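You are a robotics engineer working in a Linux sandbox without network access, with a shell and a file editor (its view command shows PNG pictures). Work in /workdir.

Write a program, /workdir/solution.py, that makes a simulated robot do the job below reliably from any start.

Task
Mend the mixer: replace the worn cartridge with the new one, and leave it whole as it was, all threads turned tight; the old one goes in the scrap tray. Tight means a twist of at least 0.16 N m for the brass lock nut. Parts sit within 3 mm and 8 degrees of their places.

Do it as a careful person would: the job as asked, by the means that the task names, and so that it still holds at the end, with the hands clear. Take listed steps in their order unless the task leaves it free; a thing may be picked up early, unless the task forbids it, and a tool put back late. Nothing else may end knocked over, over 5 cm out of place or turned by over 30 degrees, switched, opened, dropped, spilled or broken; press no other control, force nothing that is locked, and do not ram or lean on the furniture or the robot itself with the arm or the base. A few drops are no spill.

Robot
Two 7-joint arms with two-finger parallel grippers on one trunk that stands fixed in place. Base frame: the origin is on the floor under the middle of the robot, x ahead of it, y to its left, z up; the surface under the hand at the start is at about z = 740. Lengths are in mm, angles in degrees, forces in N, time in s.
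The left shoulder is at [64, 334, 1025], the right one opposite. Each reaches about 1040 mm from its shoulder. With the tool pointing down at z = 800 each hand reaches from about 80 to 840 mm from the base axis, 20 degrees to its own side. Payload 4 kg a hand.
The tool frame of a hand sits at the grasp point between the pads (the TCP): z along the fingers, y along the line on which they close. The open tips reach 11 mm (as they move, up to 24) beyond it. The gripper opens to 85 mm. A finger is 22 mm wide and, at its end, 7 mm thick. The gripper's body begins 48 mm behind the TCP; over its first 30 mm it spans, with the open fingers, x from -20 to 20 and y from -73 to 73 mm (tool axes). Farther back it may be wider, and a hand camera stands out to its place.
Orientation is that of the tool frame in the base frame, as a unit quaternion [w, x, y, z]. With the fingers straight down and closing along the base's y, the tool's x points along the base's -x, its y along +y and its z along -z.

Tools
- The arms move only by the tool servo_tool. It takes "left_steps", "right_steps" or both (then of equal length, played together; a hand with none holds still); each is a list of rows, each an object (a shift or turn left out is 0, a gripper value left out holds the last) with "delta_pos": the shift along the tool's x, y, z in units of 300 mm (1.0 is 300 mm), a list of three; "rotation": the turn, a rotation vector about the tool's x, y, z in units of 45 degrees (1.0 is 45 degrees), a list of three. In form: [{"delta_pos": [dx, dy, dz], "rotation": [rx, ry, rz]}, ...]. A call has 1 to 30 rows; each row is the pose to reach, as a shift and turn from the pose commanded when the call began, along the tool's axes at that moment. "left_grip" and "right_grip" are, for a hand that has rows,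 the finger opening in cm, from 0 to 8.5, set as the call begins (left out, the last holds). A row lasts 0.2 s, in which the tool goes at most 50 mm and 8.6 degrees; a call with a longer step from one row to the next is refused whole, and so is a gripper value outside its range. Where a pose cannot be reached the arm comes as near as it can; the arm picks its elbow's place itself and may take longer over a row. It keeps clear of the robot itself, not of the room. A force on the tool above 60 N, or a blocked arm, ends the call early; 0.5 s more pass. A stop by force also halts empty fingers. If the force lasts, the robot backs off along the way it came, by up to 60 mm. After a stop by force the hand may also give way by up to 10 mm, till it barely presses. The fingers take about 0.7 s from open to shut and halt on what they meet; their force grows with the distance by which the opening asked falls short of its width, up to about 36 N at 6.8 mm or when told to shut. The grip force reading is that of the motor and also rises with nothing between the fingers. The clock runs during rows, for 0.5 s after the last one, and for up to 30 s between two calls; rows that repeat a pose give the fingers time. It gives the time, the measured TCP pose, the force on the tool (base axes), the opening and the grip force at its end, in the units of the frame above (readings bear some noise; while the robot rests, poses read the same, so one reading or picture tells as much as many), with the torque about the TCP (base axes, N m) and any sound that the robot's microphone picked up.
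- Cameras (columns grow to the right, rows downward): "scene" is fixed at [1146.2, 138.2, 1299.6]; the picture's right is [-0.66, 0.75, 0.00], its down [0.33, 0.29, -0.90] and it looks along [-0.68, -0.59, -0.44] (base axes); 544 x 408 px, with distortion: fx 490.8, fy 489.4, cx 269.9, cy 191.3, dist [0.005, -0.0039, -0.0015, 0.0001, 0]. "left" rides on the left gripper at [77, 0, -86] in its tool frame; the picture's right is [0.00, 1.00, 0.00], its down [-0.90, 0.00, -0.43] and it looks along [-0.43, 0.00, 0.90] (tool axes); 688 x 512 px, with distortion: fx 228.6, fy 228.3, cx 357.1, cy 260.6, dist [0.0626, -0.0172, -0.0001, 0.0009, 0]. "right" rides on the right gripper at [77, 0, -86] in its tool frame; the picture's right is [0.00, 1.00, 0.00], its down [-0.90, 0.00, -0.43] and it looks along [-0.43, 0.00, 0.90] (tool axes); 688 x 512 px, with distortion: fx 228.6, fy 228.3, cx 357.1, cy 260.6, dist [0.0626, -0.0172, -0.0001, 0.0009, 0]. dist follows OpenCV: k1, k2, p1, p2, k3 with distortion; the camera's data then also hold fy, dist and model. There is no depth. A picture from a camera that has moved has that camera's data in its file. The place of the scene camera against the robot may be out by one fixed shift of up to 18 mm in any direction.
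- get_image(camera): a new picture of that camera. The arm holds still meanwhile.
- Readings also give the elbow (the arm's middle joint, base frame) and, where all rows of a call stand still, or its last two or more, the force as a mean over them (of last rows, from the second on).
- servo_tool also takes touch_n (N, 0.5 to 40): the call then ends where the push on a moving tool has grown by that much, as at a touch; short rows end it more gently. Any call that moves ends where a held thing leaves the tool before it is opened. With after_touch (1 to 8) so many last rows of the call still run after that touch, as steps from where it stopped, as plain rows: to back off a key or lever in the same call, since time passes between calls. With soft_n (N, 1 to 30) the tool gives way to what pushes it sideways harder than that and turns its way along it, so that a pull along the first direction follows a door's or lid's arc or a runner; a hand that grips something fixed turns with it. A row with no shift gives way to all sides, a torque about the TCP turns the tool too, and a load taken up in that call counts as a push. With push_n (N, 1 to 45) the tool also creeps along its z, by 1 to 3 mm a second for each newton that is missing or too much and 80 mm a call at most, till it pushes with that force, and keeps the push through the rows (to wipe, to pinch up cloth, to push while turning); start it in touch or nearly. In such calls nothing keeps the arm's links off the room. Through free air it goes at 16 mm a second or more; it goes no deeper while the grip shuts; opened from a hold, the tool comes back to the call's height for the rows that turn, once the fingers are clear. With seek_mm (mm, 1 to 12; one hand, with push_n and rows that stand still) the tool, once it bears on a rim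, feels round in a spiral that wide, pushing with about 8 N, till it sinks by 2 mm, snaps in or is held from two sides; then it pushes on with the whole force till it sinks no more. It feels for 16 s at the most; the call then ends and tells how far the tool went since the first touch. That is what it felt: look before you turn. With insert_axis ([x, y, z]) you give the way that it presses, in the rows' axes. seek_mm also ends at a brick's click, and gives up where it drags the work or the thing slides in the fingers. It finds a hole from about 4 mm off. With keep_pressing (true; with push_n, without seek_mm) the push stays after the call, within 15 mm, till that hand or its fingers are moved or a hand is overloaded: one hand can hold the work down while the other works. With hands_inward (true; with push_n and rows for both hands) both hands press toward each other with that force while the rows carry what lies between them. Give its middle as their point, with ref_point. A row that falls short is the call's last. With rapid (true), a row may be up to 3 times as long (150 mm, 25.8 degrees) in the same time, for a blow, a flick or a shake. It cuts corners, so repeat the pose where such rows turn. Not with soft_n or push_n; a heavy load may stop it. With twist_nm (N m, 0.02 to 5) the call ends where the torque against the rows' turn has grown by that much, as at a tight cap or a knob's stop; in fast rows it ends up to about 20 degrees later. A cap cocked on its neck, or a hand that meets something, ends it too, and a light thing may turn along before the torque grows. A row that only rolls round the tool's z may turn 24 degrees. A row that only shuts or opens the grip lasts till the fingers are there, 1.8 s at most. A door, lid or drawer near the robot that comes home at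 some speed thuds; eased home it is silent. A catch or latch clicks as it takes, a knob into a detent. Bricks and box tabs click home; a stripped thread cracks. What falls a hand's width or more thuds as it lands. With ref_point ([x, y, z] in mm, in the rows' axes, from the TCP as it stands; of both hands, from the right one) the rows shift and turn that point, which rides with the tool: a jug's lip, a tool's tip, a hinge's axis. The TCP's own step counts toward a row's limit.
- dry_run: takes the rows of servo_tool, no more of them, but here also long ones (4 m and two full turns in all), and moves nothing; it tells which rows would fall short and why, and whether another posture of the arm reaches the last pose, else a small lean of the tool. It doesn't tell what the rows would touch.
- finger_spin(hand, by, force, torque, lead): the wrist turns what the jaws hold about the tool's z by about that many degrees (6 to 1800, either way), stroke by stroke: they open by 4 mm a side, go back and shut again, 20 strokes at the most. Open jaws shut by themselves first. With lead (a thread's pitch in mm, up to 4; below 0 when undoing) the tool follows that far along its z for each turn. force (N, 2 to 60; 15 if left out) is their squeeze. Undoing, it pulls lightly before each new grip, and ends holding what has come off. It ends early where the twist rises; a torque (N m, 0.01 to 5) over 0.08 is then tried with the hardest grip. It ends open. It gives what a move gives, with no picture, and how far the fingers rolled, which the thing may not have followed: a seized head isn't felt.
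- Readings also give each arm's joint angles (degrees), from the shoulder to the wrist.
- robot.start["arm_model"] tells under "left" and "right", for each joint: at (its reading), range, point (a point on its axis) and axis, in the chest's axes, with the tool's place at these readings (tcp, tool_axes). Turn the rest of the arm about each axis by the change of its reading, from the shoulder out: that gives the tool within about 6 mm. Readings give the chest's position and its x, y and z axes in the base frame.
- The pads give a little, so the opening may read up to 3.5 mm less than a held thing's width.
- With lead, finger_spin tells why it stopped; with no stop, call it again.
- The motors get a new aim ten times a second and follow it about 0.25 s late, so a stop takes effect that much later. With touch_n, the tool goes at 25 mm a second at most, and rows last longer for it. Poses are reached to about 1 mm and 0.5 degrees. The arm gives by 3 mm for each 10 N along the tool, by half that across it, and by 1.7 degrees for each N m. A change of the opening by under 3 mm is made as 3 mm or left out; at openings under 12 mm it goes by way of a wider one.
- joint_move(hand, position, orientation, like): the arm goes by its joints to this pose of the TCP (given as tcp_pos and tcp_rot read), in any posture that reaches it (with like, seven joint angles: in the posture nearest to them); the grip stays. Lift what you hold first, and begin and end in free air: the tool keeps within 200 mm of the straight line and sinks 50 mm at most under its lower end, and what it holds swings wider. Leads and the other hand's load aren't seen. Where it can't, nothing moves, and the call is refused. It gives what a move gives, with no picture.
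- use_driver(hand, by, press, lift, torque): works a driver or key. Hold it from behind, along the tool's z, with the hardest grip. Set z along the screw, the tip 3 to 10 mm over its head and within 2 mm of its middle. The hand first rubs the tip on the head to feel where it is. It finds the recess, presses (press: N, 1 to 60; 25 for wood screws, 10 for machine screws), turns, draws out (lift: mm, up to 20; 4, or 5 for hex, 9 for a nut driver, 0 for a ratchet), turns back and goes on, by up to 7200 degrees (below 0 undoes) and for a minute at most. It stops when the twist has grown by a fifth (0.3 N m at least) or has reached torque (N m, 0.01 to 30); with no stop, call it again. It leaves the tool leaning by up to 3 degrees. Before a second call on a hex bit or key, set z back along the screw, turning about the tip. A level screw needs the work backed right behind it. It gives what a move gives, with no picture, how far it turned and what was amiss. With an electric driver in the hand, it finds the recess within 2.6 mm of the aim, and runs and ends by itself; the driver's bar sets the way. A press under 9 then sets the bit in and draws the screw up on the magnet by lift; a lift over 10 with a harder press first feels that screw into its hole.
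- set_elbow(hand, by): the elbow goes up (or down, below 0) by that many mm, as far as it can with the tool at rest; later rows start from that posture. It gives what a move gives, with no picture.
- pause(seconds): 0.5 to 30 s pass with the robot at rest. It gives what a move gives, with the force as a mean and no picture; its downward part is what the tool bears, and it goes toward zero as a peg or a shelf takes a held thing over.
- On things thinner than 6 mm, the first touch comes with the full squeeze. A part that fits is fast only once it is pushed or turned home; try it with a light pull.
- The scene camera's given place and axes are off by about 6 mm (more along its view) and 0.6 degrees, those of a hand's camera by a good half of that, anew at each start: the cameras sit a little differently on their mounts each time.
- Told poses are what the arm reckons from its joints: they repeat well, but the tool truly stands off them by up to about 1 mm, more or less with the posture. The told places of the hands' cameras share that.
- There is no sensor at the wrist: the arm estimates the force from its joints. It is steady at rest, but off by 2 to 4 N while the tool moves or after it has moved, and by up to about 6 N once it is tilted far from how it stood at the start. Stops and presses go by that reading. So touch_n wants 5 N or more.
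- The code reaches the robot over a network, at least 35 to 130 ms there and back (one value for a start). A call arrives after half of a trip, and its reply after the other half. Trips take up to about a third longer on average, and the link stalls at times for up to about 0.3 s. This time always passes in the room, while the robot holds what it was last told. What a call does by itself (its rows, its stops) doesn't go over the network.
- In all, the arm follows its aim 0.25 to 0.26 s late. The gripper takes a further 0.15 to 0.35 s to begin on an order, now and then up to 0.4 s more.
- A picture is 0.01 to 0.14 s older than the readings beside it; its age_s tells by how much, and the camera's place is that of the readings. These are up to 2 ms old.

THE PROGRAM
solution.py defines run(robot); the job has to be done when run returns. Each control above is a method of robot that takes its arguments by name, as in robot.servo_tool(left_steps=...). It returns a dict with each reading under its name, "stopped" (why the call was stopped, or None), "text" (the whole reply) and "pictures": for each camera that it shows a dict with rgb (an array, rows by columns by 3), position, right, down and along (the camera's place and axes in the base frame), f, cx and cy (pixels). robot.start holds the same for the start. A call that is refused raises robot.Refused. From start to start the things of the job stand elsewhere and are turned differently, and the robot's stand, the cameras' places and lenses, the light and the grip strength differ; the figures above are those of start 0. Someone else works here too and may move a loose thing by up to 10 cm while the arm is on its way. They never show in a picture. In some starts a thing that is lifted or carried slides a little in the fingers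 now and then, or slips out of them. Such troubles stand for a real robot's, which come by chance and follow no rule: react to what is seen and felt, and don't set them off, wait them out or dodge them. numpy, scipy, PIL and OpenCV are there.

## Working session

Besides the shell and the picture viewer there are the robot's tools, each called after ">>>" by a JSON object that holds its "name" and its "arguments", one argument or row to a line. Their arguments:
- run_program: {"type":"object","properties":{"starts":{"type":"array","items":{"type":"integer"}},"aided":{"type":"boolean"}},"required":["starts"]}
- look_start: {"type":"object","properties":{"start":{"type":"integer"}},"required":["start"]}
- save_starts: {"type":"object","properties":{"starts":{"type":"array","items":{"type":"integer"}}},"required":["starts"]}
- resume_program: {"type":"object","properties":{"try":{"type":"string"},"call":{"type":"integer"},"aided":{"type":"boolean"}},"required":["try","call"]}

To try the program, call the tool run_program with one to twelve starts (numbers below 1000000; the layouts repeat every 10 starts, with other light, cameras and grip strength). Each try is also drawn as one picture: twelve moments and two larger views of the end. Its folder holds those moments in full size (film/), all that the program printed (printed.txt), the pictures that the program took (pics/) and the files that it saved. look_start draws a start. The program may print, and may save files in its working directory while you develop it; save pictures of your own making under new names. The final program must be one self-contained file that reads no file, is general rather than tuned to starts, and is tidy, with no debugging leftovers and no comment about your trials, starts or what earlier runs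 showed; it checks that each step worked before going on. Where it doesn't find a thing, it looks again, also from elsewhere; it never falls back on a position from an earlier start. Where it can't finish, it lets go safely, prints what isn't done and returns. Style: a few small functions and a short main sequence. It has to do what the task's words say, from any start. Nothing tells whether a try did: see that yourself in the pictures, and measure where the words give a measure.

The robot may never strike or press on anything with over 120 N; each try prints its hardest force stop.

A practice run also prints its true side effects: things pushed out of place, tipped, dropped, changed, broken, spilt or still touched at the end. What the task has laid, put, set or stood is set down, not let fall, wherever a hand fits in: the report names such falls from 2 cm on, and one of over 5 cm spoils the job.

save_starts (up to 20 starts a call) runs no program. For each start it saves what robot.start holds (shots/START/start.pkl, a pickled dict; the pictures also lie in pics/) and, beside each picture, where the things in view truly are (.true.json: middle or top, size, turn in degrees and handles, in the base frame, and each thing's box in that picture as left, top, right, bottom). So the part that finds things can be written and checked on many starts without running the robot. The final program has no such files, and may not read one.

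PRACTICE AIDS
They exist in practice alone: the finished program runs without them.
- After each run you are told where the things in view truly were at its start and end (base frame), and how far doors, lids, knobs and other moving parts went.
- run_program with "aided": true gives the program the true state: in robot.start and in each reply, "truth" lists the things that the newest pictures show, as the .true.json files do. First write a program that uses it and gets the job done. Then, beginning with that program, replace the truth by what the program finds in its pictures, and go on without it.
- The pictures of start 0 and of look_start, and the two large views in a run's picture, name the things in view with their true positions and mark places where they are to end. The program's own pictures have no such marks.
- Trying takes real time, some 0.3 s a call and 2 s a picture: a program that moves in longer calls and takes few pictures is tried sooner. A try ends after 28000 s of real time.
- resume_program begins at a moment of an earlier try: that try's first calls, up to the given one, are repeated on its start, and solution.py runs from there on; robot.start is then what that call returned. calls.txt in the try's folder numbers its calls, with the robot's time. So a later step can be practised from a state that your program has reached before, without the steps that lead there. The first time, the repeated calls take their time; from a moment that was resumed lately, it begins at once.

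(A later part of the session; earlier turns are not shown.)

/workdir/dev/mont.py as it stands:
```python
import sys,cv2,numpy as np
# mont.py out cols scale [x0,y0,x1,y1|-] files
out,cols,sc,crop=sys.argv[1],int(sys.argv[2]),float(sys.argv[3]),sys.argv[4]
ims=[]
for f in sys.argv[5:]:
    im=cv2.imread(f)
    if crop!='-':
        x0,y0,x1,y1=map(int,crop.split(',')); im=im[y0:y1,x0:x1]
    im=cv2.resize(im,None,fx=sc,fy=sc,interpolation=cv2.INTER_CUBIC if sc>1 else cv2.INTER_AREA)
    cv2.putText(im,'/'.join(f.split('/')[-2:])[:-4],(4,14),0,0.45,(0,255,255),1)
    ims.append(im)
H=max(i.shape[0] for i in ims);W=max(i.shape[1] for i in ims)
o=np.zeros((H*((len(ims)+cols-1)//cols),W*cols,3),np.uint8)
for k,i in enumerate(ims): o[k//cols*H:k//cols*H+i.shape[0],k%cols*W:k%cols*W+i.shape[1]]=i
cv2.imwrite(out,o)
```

```bash
cd /workdir; for r in 61 63 66 69; do echo "######## $r"; grep -E "^(===|INJECT|Trying|Stopped|The )|\. spot|tipping_spot|TRUE.*tilt [1-9][0-9]|tip_over|STOP" runs/029_start$r/printed.txt | grep -v -E "feel<|press<|torque asked" | sed 's/ J \[[^]]*\]//' | sed -n '/INJECT/,$p' | cut -c1-190 | head -${N:-75}; done
```

```text
######## 61
INJECT drop of lock nut at [476.3 296.1 978.8]
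Trying again: the lock nut is not in the fingers.
      . spot lock nut [450.4 348.3 751.6 127. ] 1.00 ERR [2.4 0.3 0.6] tilt 0.0 (2.9s)
      . spot lock nut [448.9 348.9 751.6 -43. ] 1.00 ERR [0.9 0.9 0.6] tilt 0.0 (1.6s)
      . spot lock nut [431.8 410.7 751.6 -88.1] 0.93 ERR [0.8 0.7 0.6] tilt 0.0 (1.3s)
=== [247] step 5 after call 111: take_off thrust ring
      . spot thrust ring [583.  429.2 751.6 106.5] 1.00 ERR [1.  0.2 0.6] tilt 0.0 
=== [277] step 6 after call 126: scrap worn cartridge
INJECT drop of worn cartridge at [522.   53.7 977.8]
Trying again: the worn cartridge is not in the fingers.
        TRUE worn cartridge [561.0, 65.0, 772.0] yaw -34.0 tilt 85 [744.0, 799.0]
      . spot worn cartridge-lying [554.1  49.1 751.6  59.6] 0.79 ERR [ -6.9 -15.9   7.6] tilt 85.0 (2.7s)
      . spot worn cartridge-lying [552.8  50.7 751.6  58.2] 0.89 ERR [ -8.2 -14.3   7.6] tilt 85.0 (1.8s)
      . tipping_spot [470.4 514.5 751.6 114. ] r 445 tw 90 room 20 (4.5s)
[340.1] rise<travel l [553.2  50.2 956.3] yaw -121.7 F [ 0.9 -1.   0.1] T 0.05 open 23.2  STOP row 5 (left hand): the held thing left the tool; the commanded pose is now the measured one ['h
Trying again: the worn cartridge is not in the fingers.
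        TRUE worn cartridge [561.0, 57.0, 769.0] yaw -31.0 tilt 90 [750.0, 787.0]
      . spot worn cartridge-lying [554.2  44.5 751.6  60.4] 0.75 ERR [ -6.8 -12.5   1.6] tilt 90.0 (2.6s)
      . spot worn cartridge-lying [553.8  44.6 751.6  59. ] 0.85 ERR [ -7.2 -12.4   1.6] tilt 90.0 (1.9s)
      . tipping_spot [470.4 514.5 751.6 114. ] r 445 tw 90 room 20 (4.2s)
[390.0] travel<tip_over l [469.9 514.2 979.1] yaw 114.2 F [ 0.6 -1.1 -0.7] T -0.02 open 34.8   
[391.9] travel<tip_over l [470.  514.1 809.4] yaw 113.8 F [ 0.8 -0.7 -0.8] T -0.20 open 34.8   
[395.9] release<tip_over l [470.8 514.5 779.2] yaw 113.7 F [ 0.1 -0.6  0.3] T 0.01 open 45.2 {'left_grip': 4.5}  
[397.8] tip_over<pick l [470.9 514.6 780.1] yaw 114.0 tilt -33 F [ 0.5 -1.1  0.1] T 0.04 open 45.2   
[399.0] grasp<tip_over l [470.4 514.5 780.3] yaw 114.0 tilt -33 F [ 0.4 -1.1  2.7] T 0.10 open 34.4 {'left_grip': 0.0}  
[400.2] tip_over<pick l [470.5 514.5 821.7] yaw 113.9 tilt -33 F [-0.7  0.1 -2.6] T -0.20 open 34.4   
[403.3] tip_over<pick l [470.8 514.7 821.8] yaw 113.8 tilt 52 F [ 1.5  0.4 -1. ] T 0.02 open 34.4   
[406.2] tip_over<pick l [470.6 513.7 786.7] yaw 113.8 tilt 52 F [1.9 1.  0.4] T -0.22 open 34.4 {'touch_n': 6.5} STOP row 11 (left hand): TOUCH 
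[407.4] release<tip_over l [470.6 514.9 786.1] yaw 113.8 tilt 52 F [ 2.1  1.2 -1. ] T -0.34 open 55.2 {'left_grip': 5.5}  
[408.8] tip_over<pick l [470.9 514.5 891.3] yaw 113.8 tilt 52 F [ 1.   1.  -2.5] T -0.03 open 55.2   
      . spot worn cartridge [474.4 507.2 751.6 116.1] 0.90 ERR [1.4 0.2 0.6] tilt 0.0 (2.3s)
[426.2] rise<travel l [474.1 507.5 977.9] yaw 90.3 F [ 2.1 -1.  -1.3] T -0.15 open 0.0  STOP row 5 (left hand): the held thing left the tool; the commanded pose is now the measured one 
Trying again: the worn cartridge is not in the fingers.
      . spot worn cartridge [471.2 504.8 751.6 105.7] 0.94 ERR [ 2.2 -1.2  0.6] tilt 0.0 (2.8s)
      . spot worn cartridge [470.1 506.2 751.6  91.8] 0.90 ERR [1.1 0.2 0.6] tilt 0.0 (1.7s)
      . spot scrap tray [517.  -66.3 751.6  46.2] 0.81 ERR [3.  1.7 0.6] tilt 0.0 (1.8s)
      . spot worn cartridge [517.5 -66.4 755.6  91.8] 1.00 ERR [ 0.5 -0.4  0.6] tilt 0.0 (1.8s)
=== [482] step 7 after call 221: put_on new cartridge
      . spot new cartridge [399.8  23.4 751.6  94.7] 0.99 ERR [0.8 1.4 0.6] tilt 0.0 (1.9s)
INJECT drop of new cartridge at [480.9 128.5 977.8]
Trying again: the new cartridge is not in the fingers.
        TRUE new cartridge [414.0, 124.0, 768.0] yaw -40.0 tilt 90 [744.0, 793.0]
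      . spot new cartridge-lying [424.7 136.6 751.6 230.2] 0.83 ERR [10.7 12.6  7.6] tilt 90.0 (2.5s)
      . spot new cartridge-lying [424.2 137.2 751.6 230.1] 0.84 ERR [10.2 13.2  7.6] tilt 90.0 (1.9s)
[533.0] pick<take l [424.6 137.4 819.6] yaw -129.7 F [0.8 0.1 2.1] T -0.08 open 55.5 {'touch_n': 10} STOP row 16 (left hand): TOUCH 
Trying again: the fingers met something on their way to the new cartridge.
      . spot new cartridge-lying [424.5 137.4 751.6 229.6] 0.82 ERR [10.5 13.4  7.6] tilt 90.0 (1.8s)
[542.9] pick<take l [424.7 136.6 819.4] yaw -130.3 F [ 1.2 -0.1  2.5] T 0.02 open 55.5 {'touch_n': 10} STOP row 16 (left hand): TOUCH 
Trying again: the fingers met something on their way to the new cartridge.
      . spot new cartridge-lying [424.1 137.2 751.6 230.1] 0.83 ERR [10.1 13.2  7.6] tilt 90.0 (2.5s)
[553.5] pick<take l [424.3 137.4 819.7] yaw -130.3 F [1.3 0.3 1.6] T 0.14 open 55.5 {'touch_n': 10} STOP row 16 (left hand): TOUCH 
Trying again: the fingers met something on their way to the new cartridge.
      . spot new cartridge-lying [424.4 137.2 751.6 229.9] 0.83 ERR [10.4 13.2  7.6] tilt 90.0 (2.0s)
[563.5] pick<take l [424.1 137.6 819.5] yaw -129.7 F [0.4 0.7 0.5] T 0.00 open 55.5 {'touch_n': 10} STOP row 16 (left hand): TOUCH 
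Trying again: the fingers met something on their way to the new cartridge.
      . spot new cartridge-lying [424.1 137.2 751.6 229.5] 0.84 ERR [10.1 13.2  7.6] tilt 90.0 (1.7s)
[573.3] pick<take l [424.8 137.5 819.4] yaw -130.3 F [ 1.1 -2.3  0.5] T 0.03 open 55.5 {'touch_n': 10} STOP row 17 (left hand): TOUCH 
Stopped: the fingers met something on their way to the new cartridge. Not done: put_on new cartridge, put_on thrust ring, put_on lock nut, put_on shroud, put_on lever
######## 63
INJECT drop of lock nut at [506.7 -63.2 977.3]
Trying again: the lock nut is not in the fingers.
      . spot lock nut [ 494.   -83.1  750.4 -129. ] 0.98 ERR [-0.  -0.1 -0.6] tilt 0.0 (3.2s)
      . spot lock nut [ 493.8  -82.9  750.4 -166.4] 0.99 ERR [-0.2  0.1 -0.6] tilt 0.0 (1.6s)
      . spot lock nut [ 461.8 -129.9  750.4  -90.5] 0.97 ERR [-0.2  0.1 -0.6] tilt 0.0 (1.6s)
=== [243] step 5 after call 109: take_off thrust ring
      . spot thrust ring [462.4 180.  750.4  87.4] 1.00 ERR [ 0.4 -1.  -0.6] tilt 0.0 
=== [273] step 6 after call 124: scrap worn cartridge
INJECT drop of worn cartridge at [ 558.5 -135.5  977.9]
Trying again: the worn cartridge is not in the fingers.
        TRUE worn cartridge [514.0, -168.0, 768.0] yaw -149.0 tilt 90 [748.0, 789.0]
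      . spot worn cartridge-lying [ 520.7 -182.   750.4  119. ] 0.81 ERR [  6.7 -14.    2.4] tilt 90.0 (2.5s)
      . spot worn cartridge [ 519.  -178.1  750.4  118. ] 0.82 ERR [  5.  -10.1   2.4] tilt 90.0 (1.9s)
Trying again: the worn cartridge is not in the fingers.
      . spot worn cartridge-lying [ 524.  -180.9  750.4  123.7] 0.84 ERR [ 10.  -12.9   2.4] tilt 90.0 (1.6s)
[344.6] pick<take r [ 524.8 -180.5  797.7] yaw 123.5 F [-2.3 -1.1  1.2] T 0.09 open 58.5 {'touch_n': 10} STOP row 21 (right hand): TOUCH 
Trying again: the fingers met something on their way to the worn cartridge.
      . spot worn cartridge [ 519.2 -177.5  750.4  122.9] 0.91 ERR [ 5.2 -9.5  2.4] tilt 90.0 (2.1s)
Trying again: the worn cartridge is not in the fingers.
      . spot worn cartridge-lying [ 519.9 -182.8  750.4  117.2] 0.84 ERR [  5.9 -14.8   2.4] tilt 90.0 (2.1s)
[377.7] pick<take r [ 519.9 -183.4  795.3] yaw 117.3 F [-2.  -0.7  0.2] T -0.02 open 58.5 {'touch_n': 10} STOP row 21 (right hand): TOUCH 
Trying again: the fingers met something on their way to the worn cartridge.
      . spot worn cartridge [ 518.8 -177.   750.4  117.7] 0.83 ERR [ 4.8 -9.   2.4] tilt 90.0 (1.6s)
Stopped: the worn cartridge is not in the fingers. Not done: scrap worn cartridge, put_on new cartridge, put_on thrust ring, put_on lock nut, put_on shroud, put_on lever
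######## 66
INJECT drop of worn cartridge at [ 440.2 -559.5  978.3]
Trying again: the worn cartridge is not in the fingers.
        TRUE worn cartridge [453.0, -531.0, 769.0] yaw 143.0 tilt 90 [745.0, 793.0]
      . spot worn cartridge-lying [ 446.3 -541.   750.8   53.6] 0.77 ERR [ -6.7 -10.    5.8] tilt 90.0 (2.4s)
      . spot worn cartridge [ 445.8 -538.6  750.8   55.2] 0.75 ERR [-7.2 -7.6  5.8] tilt 90.0 (2.0s)
Trying again: the worn cartridge is not in the fingers.
      . spot worn cartridge-lying [ 444.4 -542.2  750.8   52.4] 0.88 ERR [ -8.6 -11.2   5.8] tilt 90.0 (1.7s)
[318.9] pick<take r [ 444.5 -543.2  817.1] yaw 52.6 F [0.1 0.  2.3] T -0.06 open 58.5 {'touch_n': 10} STOP row 17 (right hand): TOUCH 
Trying again: the fingers met something on their way to the worn cartridge.
      . spot worn cartridge [ 446.7 -539.1  750.8   54.4] 0.77 ERR [-6.3 -8.1  5.8] tilt 90.0 (1.6s)
Trying again: the worn cartridge is not in the fingers.
      . spot worn cartridge-lying [ 444.8 -542.1  750.8   52.2] 0.88 ERR [ -8.2 -11.1   5.8] tilt 90.0 (1.8s)
[350.3] pick<take r [ 444.9 -542.3  818.3] yaw 52.2 F [ 2.2 -0.9  2. ] T -0.10 open 58.1 {'touch_n': 10} STOP row 16 (right hand): TOUCH 
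Trying again: the fingers met something on their way to the worn cartridge.
      . spot worn cartridge [ 446.9 -538.6  750.8   54.1] 0.77 ERR [-6.1 -7.6  5.8] tilt 90.0 (1.7s)
Stopped: the worn cartridge is not in the fingers. Not done: scrap worn cartridge, put_on new cartridge, put_on thrust ring, put_on lock nut, put_on shroud, put_on lever
######## 69
INJECT drop of shroud at [ 615.9 -426.9  978.2]
Trying again: the shroud is not in the fingers.
        TRUE chrome shroud [228.0, -302.0, 27.0] yaw -148.0 tilt 90 [-6.0, 59.0]
        TRUE chrome shroud [642.0, -38.0, 27.0] yaw -148.0 tilt 90 [-11.0, 64.0]
      . spot shroud-lying [ 363.3 -509.6  750.7  135. ] 0.73 ERR [-278.7 -471.6  761.7] tilt 90.0 (4.2s)
      . spot shroud None 0.00  (1.8s)
      . spot shroud None 0.00  (1.8s)
      . spot shroud None 0.00  (2.0s)
      . spot shroud-lying [ 632.1 -229.1  750.7   65.4] 0.82 ERR [  -9.9 -191.1  761.7] tilt 90.0 (3.1s)
      . spot shroud-lying [ 526.5 -260.   750.7   44.4] 0.63 ERR [-115.5 -222.   761.7] tilt 90.0 (1.8s)
      . spot shroud-lying [ 611.6 -226.8  750.7   22.3] 0.75 ERR [ -30.4 -188.8  761.7] tilt 90.0 (1.7s)
      . spot shroud-lying [ 695.7 -262.2  760.7   44.5] 0.72 ERR [  53.7 -224.2  771.7] tilt 90.0 (1.5s)
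      . spot shroud-lying [ 704.7 -265.2  760.7   43.2] 0.77 ERR [  62.7 -227.2  771.7] tilt 90.0 (1.9s)
[217.1] pick<take r [ 706.  -266.5  851.3] yaw -137.1 F [-0.5 -0.4  0.4] T 0.04 open 76.4 {'touch_n': 10} STOP row 28 (right hand): TOUCH 
Trying again: the fingers met something on their way to the shroud.
      . spot shroud-lying [ 652.4 -207.8  750.7    7.5] 0.78 ERR [  10.4 -169.8  761.7] tilt 90.0 (1.9s)
      . spot shroud-lying [ 658.9 -201.5  750.7   27.4] 0.73 ERR [  16.9 -163.5  761.7] tilt 90.0 (1.9s)
Trying again: the shroud is not in the fingers.
      . spot shroud-lying [ 658.3 -203.6  750.7   14.3] 0.74 ERR [  16.3 -165.6  761.7] tilt 90.0 (1.7s)
Trying again: the shroud is not in the fingers.
      . spot shroud-lying [ 699.1 -247.   760.7   44.2] 0.74 ERR [  57.1 -209.   771.7] tilt 90.0 (2.1s)
      . spot shroud-lying [ 705.5 -262.1  760.7   43.9] 0.77 ERR [  63.5 -224.1  771.7] tilt 90.0 (1.8s)
      . spot shroud-lying [ 648.9 -207.2  750.7  -19.1] 0.78 ERR [   6.9 -169.2  761.7] tilt 90.0 (1.7s)
      . spot shroud-lying [ 699.5 -272.2  760.7  134.6] 0.74 ERR [  57.5 -234.2  771.7] tilt 90.0 (1.7s)
      . spot shroud-lying [ 650.4 -223.6  750.7  180.5] 0.74 ERR [   8.4 -185.6  761.7] tilt 90.0 (2.0s)
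      . spot shroud-lying [ 369.7 -514.5  750.7  135.6] 0.73 ERR [-272.3 -476.5  761.7] tilt 90.0 (2.9s)
      . spot shroud None 0.00  (1.1s)
      . spot shroud-lying [ 330.2 -521.8  750.7  137.7] 0.61 ERR [-311.8 -483.8  761.7] tilt 90.0 (1.2s)
      . spot shroud None 0.00  (1.2s)
      . spot shroud None 0.00  (1.3s)
      . spot shroud-lying [ 627.5 -242.6  750.7  160.2] 0.81 ERR [ -14.5 -204.6  761.7] tilt 90.0 (2.5s)
      . spot shroud-lying [ 698.7 -278.9  760.7   39.2] 0.77 ERR [  56.7 -240.9  771.7] tilt 90.0 (1.3s)
      . spot shroud-lying [ 705.9 -268.2  760.7   45.1] 0.75 ERR [  63.9 -230.2  771.7] tilt 90.0 (1.8s)
      . spot shroud-lying [ 705.8 -264.5  760.7   43.7] 0.75 ERR [  63.8 -226.5  771.7] tilt 90.0 (1.3s)
[341.2] pick<take r [ 709.  -268.6  849.4] yaw -136.7 F [ 1.1 -2.2  0. ] T -0.12 open 74.4 {'touch_n': 10} STOP row 29 (right hand): TOUCH 
Trying again: the fingers met something on their way to the shroud.
      . spot shroud-lying [ 649.1 -207.   750.7  160.2] 0.77 ERR [   7.1 -169.   761.7] tilt 90.0 (1.4s)
      . spot shroud-lying [ 699.6 -272.1  760.7  134.1] 0.75 ERR [  57.6 -234.1  771.7] tilt 90.0 (1.2s)
      . spot shroud-lying [ 651.4 -223.8  750.7   -0.6] 0.76 ERR [   9.4 -185.8  761.7] tilt 90.0 (1.6s)
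      . spot shroud-lying [ 706.1 -266.9  760.7   43.5] 0.74 ERR [  64.1 -228.9  771.7] tilt 90.0 (1.6s)
      . spot shroud-lying [ 648.6 -207.1  750.7  159.8] 0.78 ERR [   6.6 -169.1  761.7] tilt 90.0 (1.3s)
      . spot shroud-lying [ 409.1 -554.8  750.7  132.5] 0.73 ERR [-232.9 -516.8  761.7] tilt 90.0 (3.0s)
      . spot shroud None 0.00  (1.3s)
      . spot shroud-lying [ 340.9 -531.3  750.7  313.8] 0.64 ERR [-301.1 -493.3  761.7] tilt 90.0 (1.2s)
      . spot shroud None 0.00  (1.4s)
      . spot shroud None 0.00  (1.4s)
      . spot shroud-lying [ 627.8 -241.7  750.7  160.1] 0.83 ERR [ -14.2 -203.7  761.7] tilt 90.0 (2.7s)
      . spot shroud-lying [ 699.1 -278.7  760.7   39. ] 0.76 ERR [  57.1 -240.7  771.7] tilt 90.0 (1.3s)
      . spot shroud-lying [ 705.4 -267.2  760.7   43. ] 0.75 ERR [  63.4 -229.2  771.7] tilt 90.0 (1.2s)
      . spot shroud-lying [ 705.7 -264.4  760.7   43.7] 0.75 ERR [  63.7 -226.4  771.7] tilt 90.0 (1.5s)
[437.0] pick<take r [ 707.8 -267.7  851.1] yaw -136.7 F [ 0.1 -0.5  0.7] T 0.03 open 74.4 {'touch_n': 10} STOP row 29 (right hand): TOUCH 
Stopped: the fingers met something on their way to the shroud. Not done: take_off shroud, take_off lock nut, take_off thrust ring, scrap worn cartridge, put_on new cartridge, put_on thrust r
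```

```bash
cd /workdir; python dev/mont.py /tmp/a.png 3 1.4 170,110,540,400 $(ls runs/029_start61/v*.png | tail -1) $(ls runs/029_start63/v*.png | tail -2) $(ls runs/029_start66/v*.png | tail -2) $(ls runs/029_start69/v*.png | tail -1); for r in 61 63 66; do grep -E "TRUE" runs/029_start$r/printed.txt | tail -7; echo; done
```

```text
        TRUE worn cartridge [561.0, 57.0, 769.0] yaw -31.0 tilt 90 [750.0, 787.0]
        TRUE worn cartridge [473.0, 507.0, 796.0] yaw 125.0 tilt 0 [751.0, 842.0]
        TRUE worn cartridge [469.0, 506.0, 796.0] yaw 124.0 tilt 0 [751.0, 842.0]
        TRUE worn cartridge [522.0, -74.0, 849.0] yaw 124.0 tilt 1 [803.0, 895.0]
        TRUE worn cartridge [517.0, -66.0, 800.0] yaw 124.0 tilt 0 [755.0, 846.0]
        TRUE new cartridge [414.0, 124.0, 768.0] yaw -40.0 tilt 90 [744.0, 793.0]
        TRUE chrome shroud [389.0, 164.0, 775.0] yaw -45.0 tilt 0 [751.0, 799.0]

        TRUE worn cartridge [571.0, 30.0, 872.0] yaw -90.0 tilt 0 [827.0, 918.0]
        TRUE chrome shroud [441.0, -50.0, 775.0] yaw -105.0 tilt 0 [751.0, 799.0]
        TRUE thrust ring [572.0, 31.0, 887.0] yaw -90.0 tilt 0 [883.0, 892.0]
        TRUE brass lock nut [494.0, -83.0, 772.0] yaw -120.0 tilt 0 [751.0, 793.0]
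        TRUE brass lock nut [462.0, -130.0, 772.0] yaw -45.0 tilt 0 [751.0, 793.0]
        TRUE thrust ring [462.0, 181.0, 755.0] yaw -99.0 tilt 0 [751.0, 760.0]
        TRUE worn cartridge [514.0, -168.0, 768.0] yaw -149.0 tilt 90 [748.0, 789.0]

        TRUE worn cartridge [566.0, -454.0, 872.0] yaw -135.0 tilt 0 [827.0, 918.0]
        TRUE chrome shroud [466.0, -594.0, 775.0] yaw -135.0 tilt 0 [751.0, 799.0]
        TRUE brass lock nut [588.0, -252.0, 772.0] yaw 169.0 tilt 0 [751.0, 793.0]
        TRUE thrust ring [566.0, -453.0, 887.0] yaw -135.0 tilt 0 [883.0, 892.0]
        TRUE thrust ring [418.0, -544.0, 755.0] yaw -75.0 tilt 0 [751.0, 760.0]
        TRUE thrust ring [417.0, -510.0, 755.0] yaw -86.0 tilt 0 [751.0, 760.0]
        TRUE worn cartridge [453.0, -531.0, 769.0] yaw 143.0 tilt 90 [745.0, 793.0]
```

View /tmp/a.png

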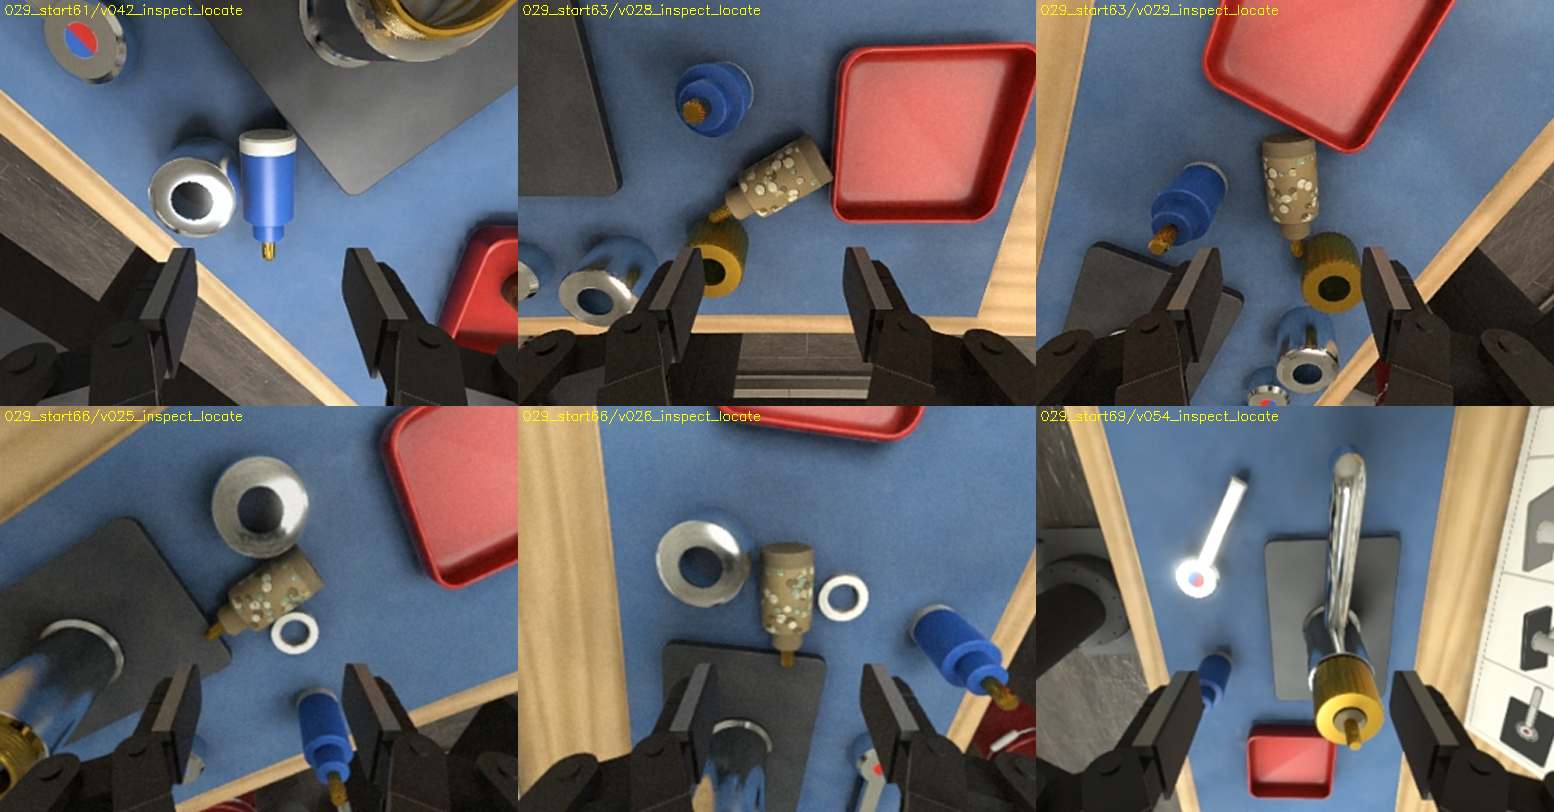

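```bash
cd /workdir; ls; ls dev; wc -l dev/part1.py dev/part2.py dev/debug.py dev/inject.py; cat dev/build.sh
```

```text
dev
pics
runs
shots
solution.py
start0
aided.py
aided_lib.py
base.py
build.sh
cal.pkl
data.py
debug.py
drop.py
e1.py
e10.py
e11.py
e2.py
e3.py
e4.py
e5.py
e6.py
e7.py
e8.py
e9.py
ed.py
inject.py
mont.py
pad.py
part1.py
part1_v1.py
part1_v2.py
part2.py
part2_v1.py
part2_v2.py
show.sh
sum.py
t1.py
t10.py
t11.py
t12.py
t13.py
t14.py
t15.py
t16.py
t17.py
t18.py
t2.py
t3.py
t4.py
t5.py
t6.py
t7.py
t8.py
t9.py
turn.py
vis0.py
vis1.py
whole.py
  276 dev/part1.py
  688 dev/part2.py
   91 dev/debug.py
   22 dev/inject.py
 1077 total
#!/bin/bash
cd /workdir
if [ "$1" = final ]; then cat dev/part1.py dev/part2.py > solution.py; else cat dev/part1.py dev/part2.py dev/debug.py > solution.py; fi
python -m pyflakes solution.py 2>/dev/null; python -c "import ast;ast.parse(open('solution.py').read())"; wc -l solution.py
```

```bash
cd /workdir; cat dev/part1.py
```

```text
"""Replaces the cartridge of a mixer tap.

Lengths are in mm, angles in degrees. The pose of a thing is [x, y, z of its foot, yaw].
The yaw of a hand is the direction away from its camera; its fingers close across that direction.
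"""
from collections import namedtuple
from contextlib import suppress
from itertools import cycle

import cv2
import numpy as np
from scipy.optimize import least_squares
from scipy.spatial.transform import Rotation

BOARD = 751     # the board's top as expected; a touch on the tap corrects it
TRAVEL = 227    # the TCP's height over the board at which whatever it holds clears the tap
TIPS = 24       # how far the fingertips reach below the TCP
WRIST = 309     # the wrist's height over the TCP
REACH = 726     # from the shoulder to the wrist
TWIST = 32, 328  # the yaws that a wrist allows, counted from the direction in which its arm reaches
STROKE = TWIST[1] - TWIST[0]
PITCH = 2       # of the lock nut's thread
THREAD = 1440   # how far the lock nut turns between loose and home
LEANS = 52, -33  # the tilts between which a hand gives a fallen part a quarter turn
TIGHT = 0.3     # the twist that the lock nut is given, in N m


class Stuck(Exception):
    """A step did not work, and there is no way left to make it good."""


class Mishap(Stuck):
    """A step did not work, but it can be tried again."""


def wrap(angle):
    return (angle + 180) % 360 - 180


def unit(angle):
    return np.array([np.cos(np.radians(angle)), np.sin(np.radians(angle))])


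def heading(vector):
    return np.degrees(np.arctan2(vector[1], vector[0]))


def apart(a, b):
    return np.linalg.norm(np.subtract(a[:2], b[:2]))


def ramp(value, low, high):
    return np.clip((value - low) / (high - low), 0, 1)


# ---------------------------------------------------------------- Seeing

def arc(radius, height, angles):
    """Points on a level circle, each followed by its normal."""
    x, y = unit(np.asarray(angles))
    return np.c_[radius * x, radius * y, height + 0 * x, x, y, 0 * x]


def circles(*sizes, count=16):
    return np.vstack([arc(radius, height, np.arange(count) * 360 / count) for radius, height in sizes])


def flanks(radius, low, high, count):
    """The two upright outlines of a cylinder."""
    return np.vstack([arc(radius, height, [-100, 100]) for height in np.linspace(low, high, count)])


def line(start, end, height, count):
    x, y = unit(heading(np.subtract(end, start)) + 90)
    return np.c_[np.linspace(start, end, count), np.tile([height, x, y, 0], (count, 1))]


def box(x, y, height):
    return np.vstack([line((15 - x, side * y), (x - 15, side * y), height, 20) for side in (1, -1)] +
                     [line((side * x, 15 - y), (side * x, y - 15), height, 20) for side in (1, -1)])


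# hold: the TCP's height over the foot of a gripped part; seat: that foot's height over the board once fitted.
# edges: outlines for an exact fit; rings, marks: shades that tell where the thing is and how it is turned.
# A thing without marks is round, and counts as turned so that its x points away from the camera.
Thing = namedtuple('Thing', 'name width height hold seat edges rings marks fallen', defaults=[(), False])


def lying(part, grip, ground, *sections):
    """A round part on its side, its top toward x, its pose under the grip; sections: (radius, from, to, shade)."""
    axis, (across, up), edges, marks = part.width / 2, unit(np.linspace(15, 165, 16)), [], []
    for radius, low, high, shade in sections:
        low, high = low - grip, high - grip
        strips = [line((low + 3, radius * y), (high - 3, radius * y), axis + radius * z, 10)
                  for y, z in unit(np.array([8, 172, 60, 90, 120])).T]
        edges += strips + [np.c_[x + 0 * up, radius * across, axis + radius * up, 1 + 0 * up, 0 * up, 0 * up] for x in (low, high)]
        marks.append((shade, np.vstack(strips[2:])))
    _, low, high, shade = sections[0]
    beside = [line((low - grip, y), (high - grip, y), axis, 10) for y in (-axis - 6, axis + 6)]
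    beyond = [line((x, -axis), (x, axis), axis, 10) for x in (-grip - 10, part.height - grip + 10)]
    rings = [(shade, circles((axis / 2, 1.9 * axis))), (ground, circles((axis + 18, axis)))]
    return part._replace(height=part.width, hold=28, edges=np.vstack(edges), rings=rings, fallen=True,
                         marks=marks + [(ground, np.vstack(beside + beyond))])


def upturned(part, ground, shade):
    """A cup-shaped part with its mouth up."""
    radius, top = part.width / 2, part.height
    edges = np.vstack([circles((radius - 2.5, top), count=48), arc(radius, top, FAR), arc(11.5, 3, FAR)])
    rings = [(shade, circles((radius - 3, top))), (ground, circles((radius + 5, top)))]
    return part._replace(hold=28, edges=edges, rings=rings, fallen=True)


FAR = np.linspace(-80, 80, 24)
NEAR = FAR + 180
DOT = np.vstack([circles((7.6, 25), count=48), line((-6, 0), (6, 0), 25, 12)])
CARTRIDGE = np.vstack([arc(3.7, 91, FAR[::2]), arc(4.3, 73, NEAR[::2]), arc(11, 71, FAR), arc(16.6, 0, NEAR),
                       flanks(4.5, 76, 88, 6), flanks(11.2, 58, 69, 6), flanks(17.4, 5, 40, 12)])
STEM = circles((2, 78), (2, 84), (2, 90), count=4)
COLLAR = np.vstack([arc(17.5, 48, NEAR[4:-4:2]), arc(11, 63, NEAR[4:-4:2])])
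BODY = np.vstack([arc(17.5, height, NEAR[2:-2:3]) for height in (15, 30)])

LEVER = Thing('lever', 42, 25, 26, 151,
              np.vstack([DOT, circles((18.3, 24.5), count=48)] + [line((25, y), (90, y), 25, 25) for y in (-7, 7)]),
              [('red or blue', circles((3, 25), (6, 25))), ('metal', circles((9.5, 25), (16, 25)))],
              [('red', line((-4, -4), (4, -4), 25, 4)), ('blue', line((-4, 4), (4, 4), 25, 4)),
               ('metal', line((25, 0), (85, 0), 25, 12))])
SHROUD = Thing('shroud', 53, 48, 40, 102,
               np.vstack([circles((12, 47.5), count=48), arc(25, 46, FAR), arc(26.7, -0.5, NEAR)]),
               [('metal', circles((14, 47), (22, 46))), ('shaded', circles((10, 47))), ('blue', circles((30, 46)))])
NUT = Thing('lock nut', 48, 42, 38, 103,
            np.vstack([circles((11.5, 42), count=48), arc(22.3, 42, FAR), arc(23.6, 0, NEAR)]),
            [('brass', circles((13.5, 42), (20.5, 42))), ('shaded', circles((9, 42)))])
RING = Thing('thrust ring', 35, 9, 25, 132,
             np.vstack([arc(11, 8, NEAR), arc(17.5, 10, FAR), arc(12, 0, FAR), arc(17.5, 0, NEAR)]),
             [('white', circles((12.5, 9), (16, 9))), ('blue', circles((4, 9))), ('not white', circles((23, 9)))])
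NEW = Thing('new cartridge', 35, 91, 67, 76, CARTRIDGE,
            [('vivid', COLLAR), ('vivid', BODY), ('not blue', STEM)])
WORN = Thing('worn cartridge', 35, 91, 67, 76, CARTRIDGE,
             [('brown', COLLAR), ('brown', BODY), ('brass', STEM), ('red or blue', flanks(24, 5, 30, 4))])
TRAY = Thing('scrap tray', 156, 25, 0, 0, box(55, 55, 25),
             [('red', circles((20, 10), (40, 20), (55, 25))), ('not red', circles((68, 25), (82, 25)))],
             [('red', box(51, 51, 25)), ('not red', box(60, 60, 25))])
PLATE = Thing('tap', 230, 10, 0, 0, box(95, 65, 10),
              [('plain', circles((55, 10))), ('blue', circles((120, 10), count=24))],
              [('plain', box(89, 59, 10)), ('blue', box(102, 72, 10))])
PARTS = LEVER, SHROUD, NUT, RING, NEW, WORN
FALLEN = [lying(NEW, 30, 'not vivid', (17.4, 9, 56, 'vivid'), (11.2, 56, 71, 'vivid'), (4.5, 71, 91, 'not blue'),
                (17.4, 0, 9, 'not blue')),
          lying(WORN, 30, 'not brown', (17.4, 0, 56, 'brown'), (11.2, 56, 71, 'brown'), (4.5, 71, 91, 'brass')),
          lying(NUT, 21, 'not brass', (23.5, 0, 42, 'brass')), upturned(NUT, 'not brass', 'brass'),
          lying(SHROUD, 24, 'blue', (26.5, 0, 48, 'metal')), upturned(SHROUD, 'blue', 'metal')]

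# Things that are not round, as cylinders: (distance along the thing, radius, height).
OUTLINES = {LEVER.name: [(0, 21, 25), (40, 10, 25), (65, 10, 25), (90, 10, 25)],
            PLATE.name: [(0, 30, 176), (-40, 75, 10), (40, 75, 10), *[(u, 14, 116) for u in range(40, 170, 20)]]}
SIGHT_BLOCKS = np.array([(0, 0, z) for z in range(60, 170, 15)] + [(u, 0, 100) for u in range(40, 170, 20)])


def placed(points, poses):
    """The points of a thing at each of several poses."""
    x, y, z = points.T[:3]
    cos, sin = unit(poses[:, 3:])
    return np.dstack([x * cos - y * sin, x * sin + y * cos, z + 0 * cos]) + poses[:, None, :3]


def shades(logs):
    """How well each pixel fits each named shade, from 0 to 1."""
    red, green, blue = np.moveaxis(logs, 2, 0)
    is_blue, is_red = ramp(blue - red, 0.1, 0.25), ramp(red - green, 0.2, 0.4) * ramp(blue - green, -0.5, -0.3)
    plain = (1 - is_blue) * ramp(blue - red, -0.45, -0.3)
    board = is_blue >= min(0.9, is_blue.max())
    level, vivid = (value - np.median(value[board]) for value in (green, blue - green))
    brass = ramp(green - blue, 0.3, 0.6) * ramp(red - green, 0.05, 0.15)
    glare = (1 - is_blue) * np.maximum(ramp(level, 0.4, 0.6), ramp(green, 5.35, 5.5)) * ramp(green - red, -0.12, -0.05)
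    named = {'blue': is_blue, 'red': is_red, 'red or blue': np.maximum(is_red, is_blue), 'vivid': ramp(vivid, 0.06, 0.16),
             'brass': np.maximum(brass, glare), 'brown': ramp(red - blue, 0.1, 0.3) * ramp(green - blue, 0, 0.1) * (1 - brass),
             'plain': plain, 'white': plain * ramp(level, 0.1, 0.35), 'metal': plain * ramp(level, -0.5, -0.2),
             'shaded': 1 - ramp(level, -0.4, 0)}
    return named | {'not ' + name: 1 - shade for name, shade in named.items()}


def discs(thing, pose):
    """Upright cylinders [x, y, radius, top] that cover a thing."""
    own = np.array(OUTLINES.get(thing.name, [(0, thing.width / 2, thing.height)]), float)
    return np.c_[pose[:2] + own[:, :1] * unit(pose[3]), own[:, 1], pose[2] + own[:, 2]]


def gaps(ours, theirs):
    """The gap between each of our cylinders and each of theirs."""
    return np.linalg.norm(ours[..., None, :2] - theirs[:, :2], axis=-1) - ours[..., None, 2] - theirs[:, 2]


def inside(points, rectangle):
    """How far points lie inside the edge of a rectangle (middle, size, yaw)."""
    middle, size, yaw = rectangle
    offsets = (points[..., :2] - middle[:2]) @ np.c_[unit(yaw), unit(yaw + 90)]
    return np.min(np.divide(size, 2) - np.abs(offsets), axis=-1)


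class View:
    """A picture with its camera, in which things can be searched for and measured."""

    def __init__(self, picture, mount=np.zeros(6)):
        self.picture = picture
        self.lens = np.array([[picture['f'], 0, picture['cx']],
                              [0, picture.get('fy', picture['f']), picture['cy']], [0, 0, 1]])
        rgb = cv2.undistort(picture['rgb'].astype(np.float32), self.lens, np.array(picture.get('dist', [0.] * 5)))
        self.logs = np.log(cv2.GaussianBlur(rgb, (0, 0), 0.7) + 15)
        self.shades = {name: np.pad(shade, 1) for name, shade in shades(self.logs).items()}
        self.remount(mount)

    def remount(self, mount):
        """Corrects the camera's told place by a shift and a turn along its own axes."""
        axes = np.array([self.picture[axis] for axis in ('right', 'down', 'along')])
        self.place = self.picture['position'] + mount[:3] @ axes
        self.axes = Rotation.from_rotvec(mount[3:], degrees=True).as_matrix() @ axes
        return self

    def pixels(self, points):
        seen = (points - self.place) @ (self.lens @ self.axes).T
        return seen[..., :2] / np.maximum(seen[..., 2:], 1)

    def sees_past(self, blocks, radius, points):
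        """Whether the line of sight to each point keeps a radius away from all the blocking points."""
        rays, blocks = points - self.place, blocks - self.place
        along = rays @ blocks.T / np.linalg.norm(rays, axis=1, keepdims=True)
        return (np.square(blocks).sum(axis=1) - along ** 2).min(axis=1) > radius ** 2

    def match(self, patches, poses):
        """How well the shades of a thing fit the picture at each pose, from 0 to 1."""
        score = np.ones(len(poses))
        for name, points in patches:
            shade = self.shades[name]
            at = np.clip(self.pixels(placed(points, poses)) + 1.5, 0, np.array(shade.shape[::-1]) - 1).astype(int)
            score *= shade[at[..., 1], at[..., 0]].mean(axis=1) ** (1 / len(patches))
        return score

    def search(self, thing, centre, radius, allowed=lambda poses: poses):
        """The best pose of a thing round a place and at that place's height, and its score."""
        steps = np.arange(-radius, radius + 1, max(thing.width / 30, 2))
        poses = np.array(np.meshgrid(centre[0] + steps, centre[1] + steps, centre[2], 0)).reshape(4, -1).T
        poses = allowed(poses)
        if not thing.marks:
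            poses[:, 3] = heading((poses[:, :3] - self.place).T)
        poses = poses[np.argsort(self.match(thing.rings, poses))[-200:]]
        if thing.marks:
            poses = (poses[:, None] + np.outer(np.arange(0, 360, 3), [0, 0, 0, 1])).reshape(-1, 4)
        score = self.match([*thing.rings, *thing.marks], poses)
        return poses[score.argmax()], score.max()

    def blue_patch(self, centre):
        """The rectangle (middle, size, yaw) round the broad blue area about a place."""
        steps = np.arange(-640, 641, 5)
        poses = np.array(np.meshgrid(centre[0] + steps, centre[1] + steps, centre[2], 0)).reshape(4, -1).T
        blue = self.match([('blue', np.zeros((1, 3)))], poses).reshape(len(steps), -1) > 0.5
        broad = cv2.morphologyEx(blue.astype(np.uint8), cv2.MORPH_OPEN, cv2.getStructuringElement(cv2.MORPH_ELLIPSE, (11, 11)))
        if not broad.any():
            raise Stuck('the board was not found')
        return cv2.minAreaRect(poses[broad.ravel() > 0, :2].astype(np.float32))

    def contrast(self, edges, poses, gap):
        sides = [self.pixels(placed(edges[:, :3] + side * edges[:, 3:], poses)) for side in (gap, -gap)]
        steps = np.subtract(*[cv2.remap(self.logs, at.astype(np.float32), None, cv2.INTER_LINEAR) for at in sides])
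        if edges is DOT:  # only its hue tells the dot from what the chrome round it mirrors
            steps -= steps.mean(axis=2, keepdims=True)
        return np.sqrt(np.linalg.norm(steps, axis=2)).mean(axis=1)

    def fit(self, edges, pose, spread):
        """Moves a pose, by about the spread, until the edges lie on those of the picture."""
        random, cover = np.random.default_rng(0), np.diag(np.square(spread))
        for gap in np.geomspace(2, 0.6, 9):
            poses = random.multivariate_normal(pose, cover, 600)
            best = poses[np.argsort(self.contrast(edges, poses, gap))[-40:]]
            pose, cover = best.mean(axis=0), 2 * np.cov(best.T)
        return pose
```

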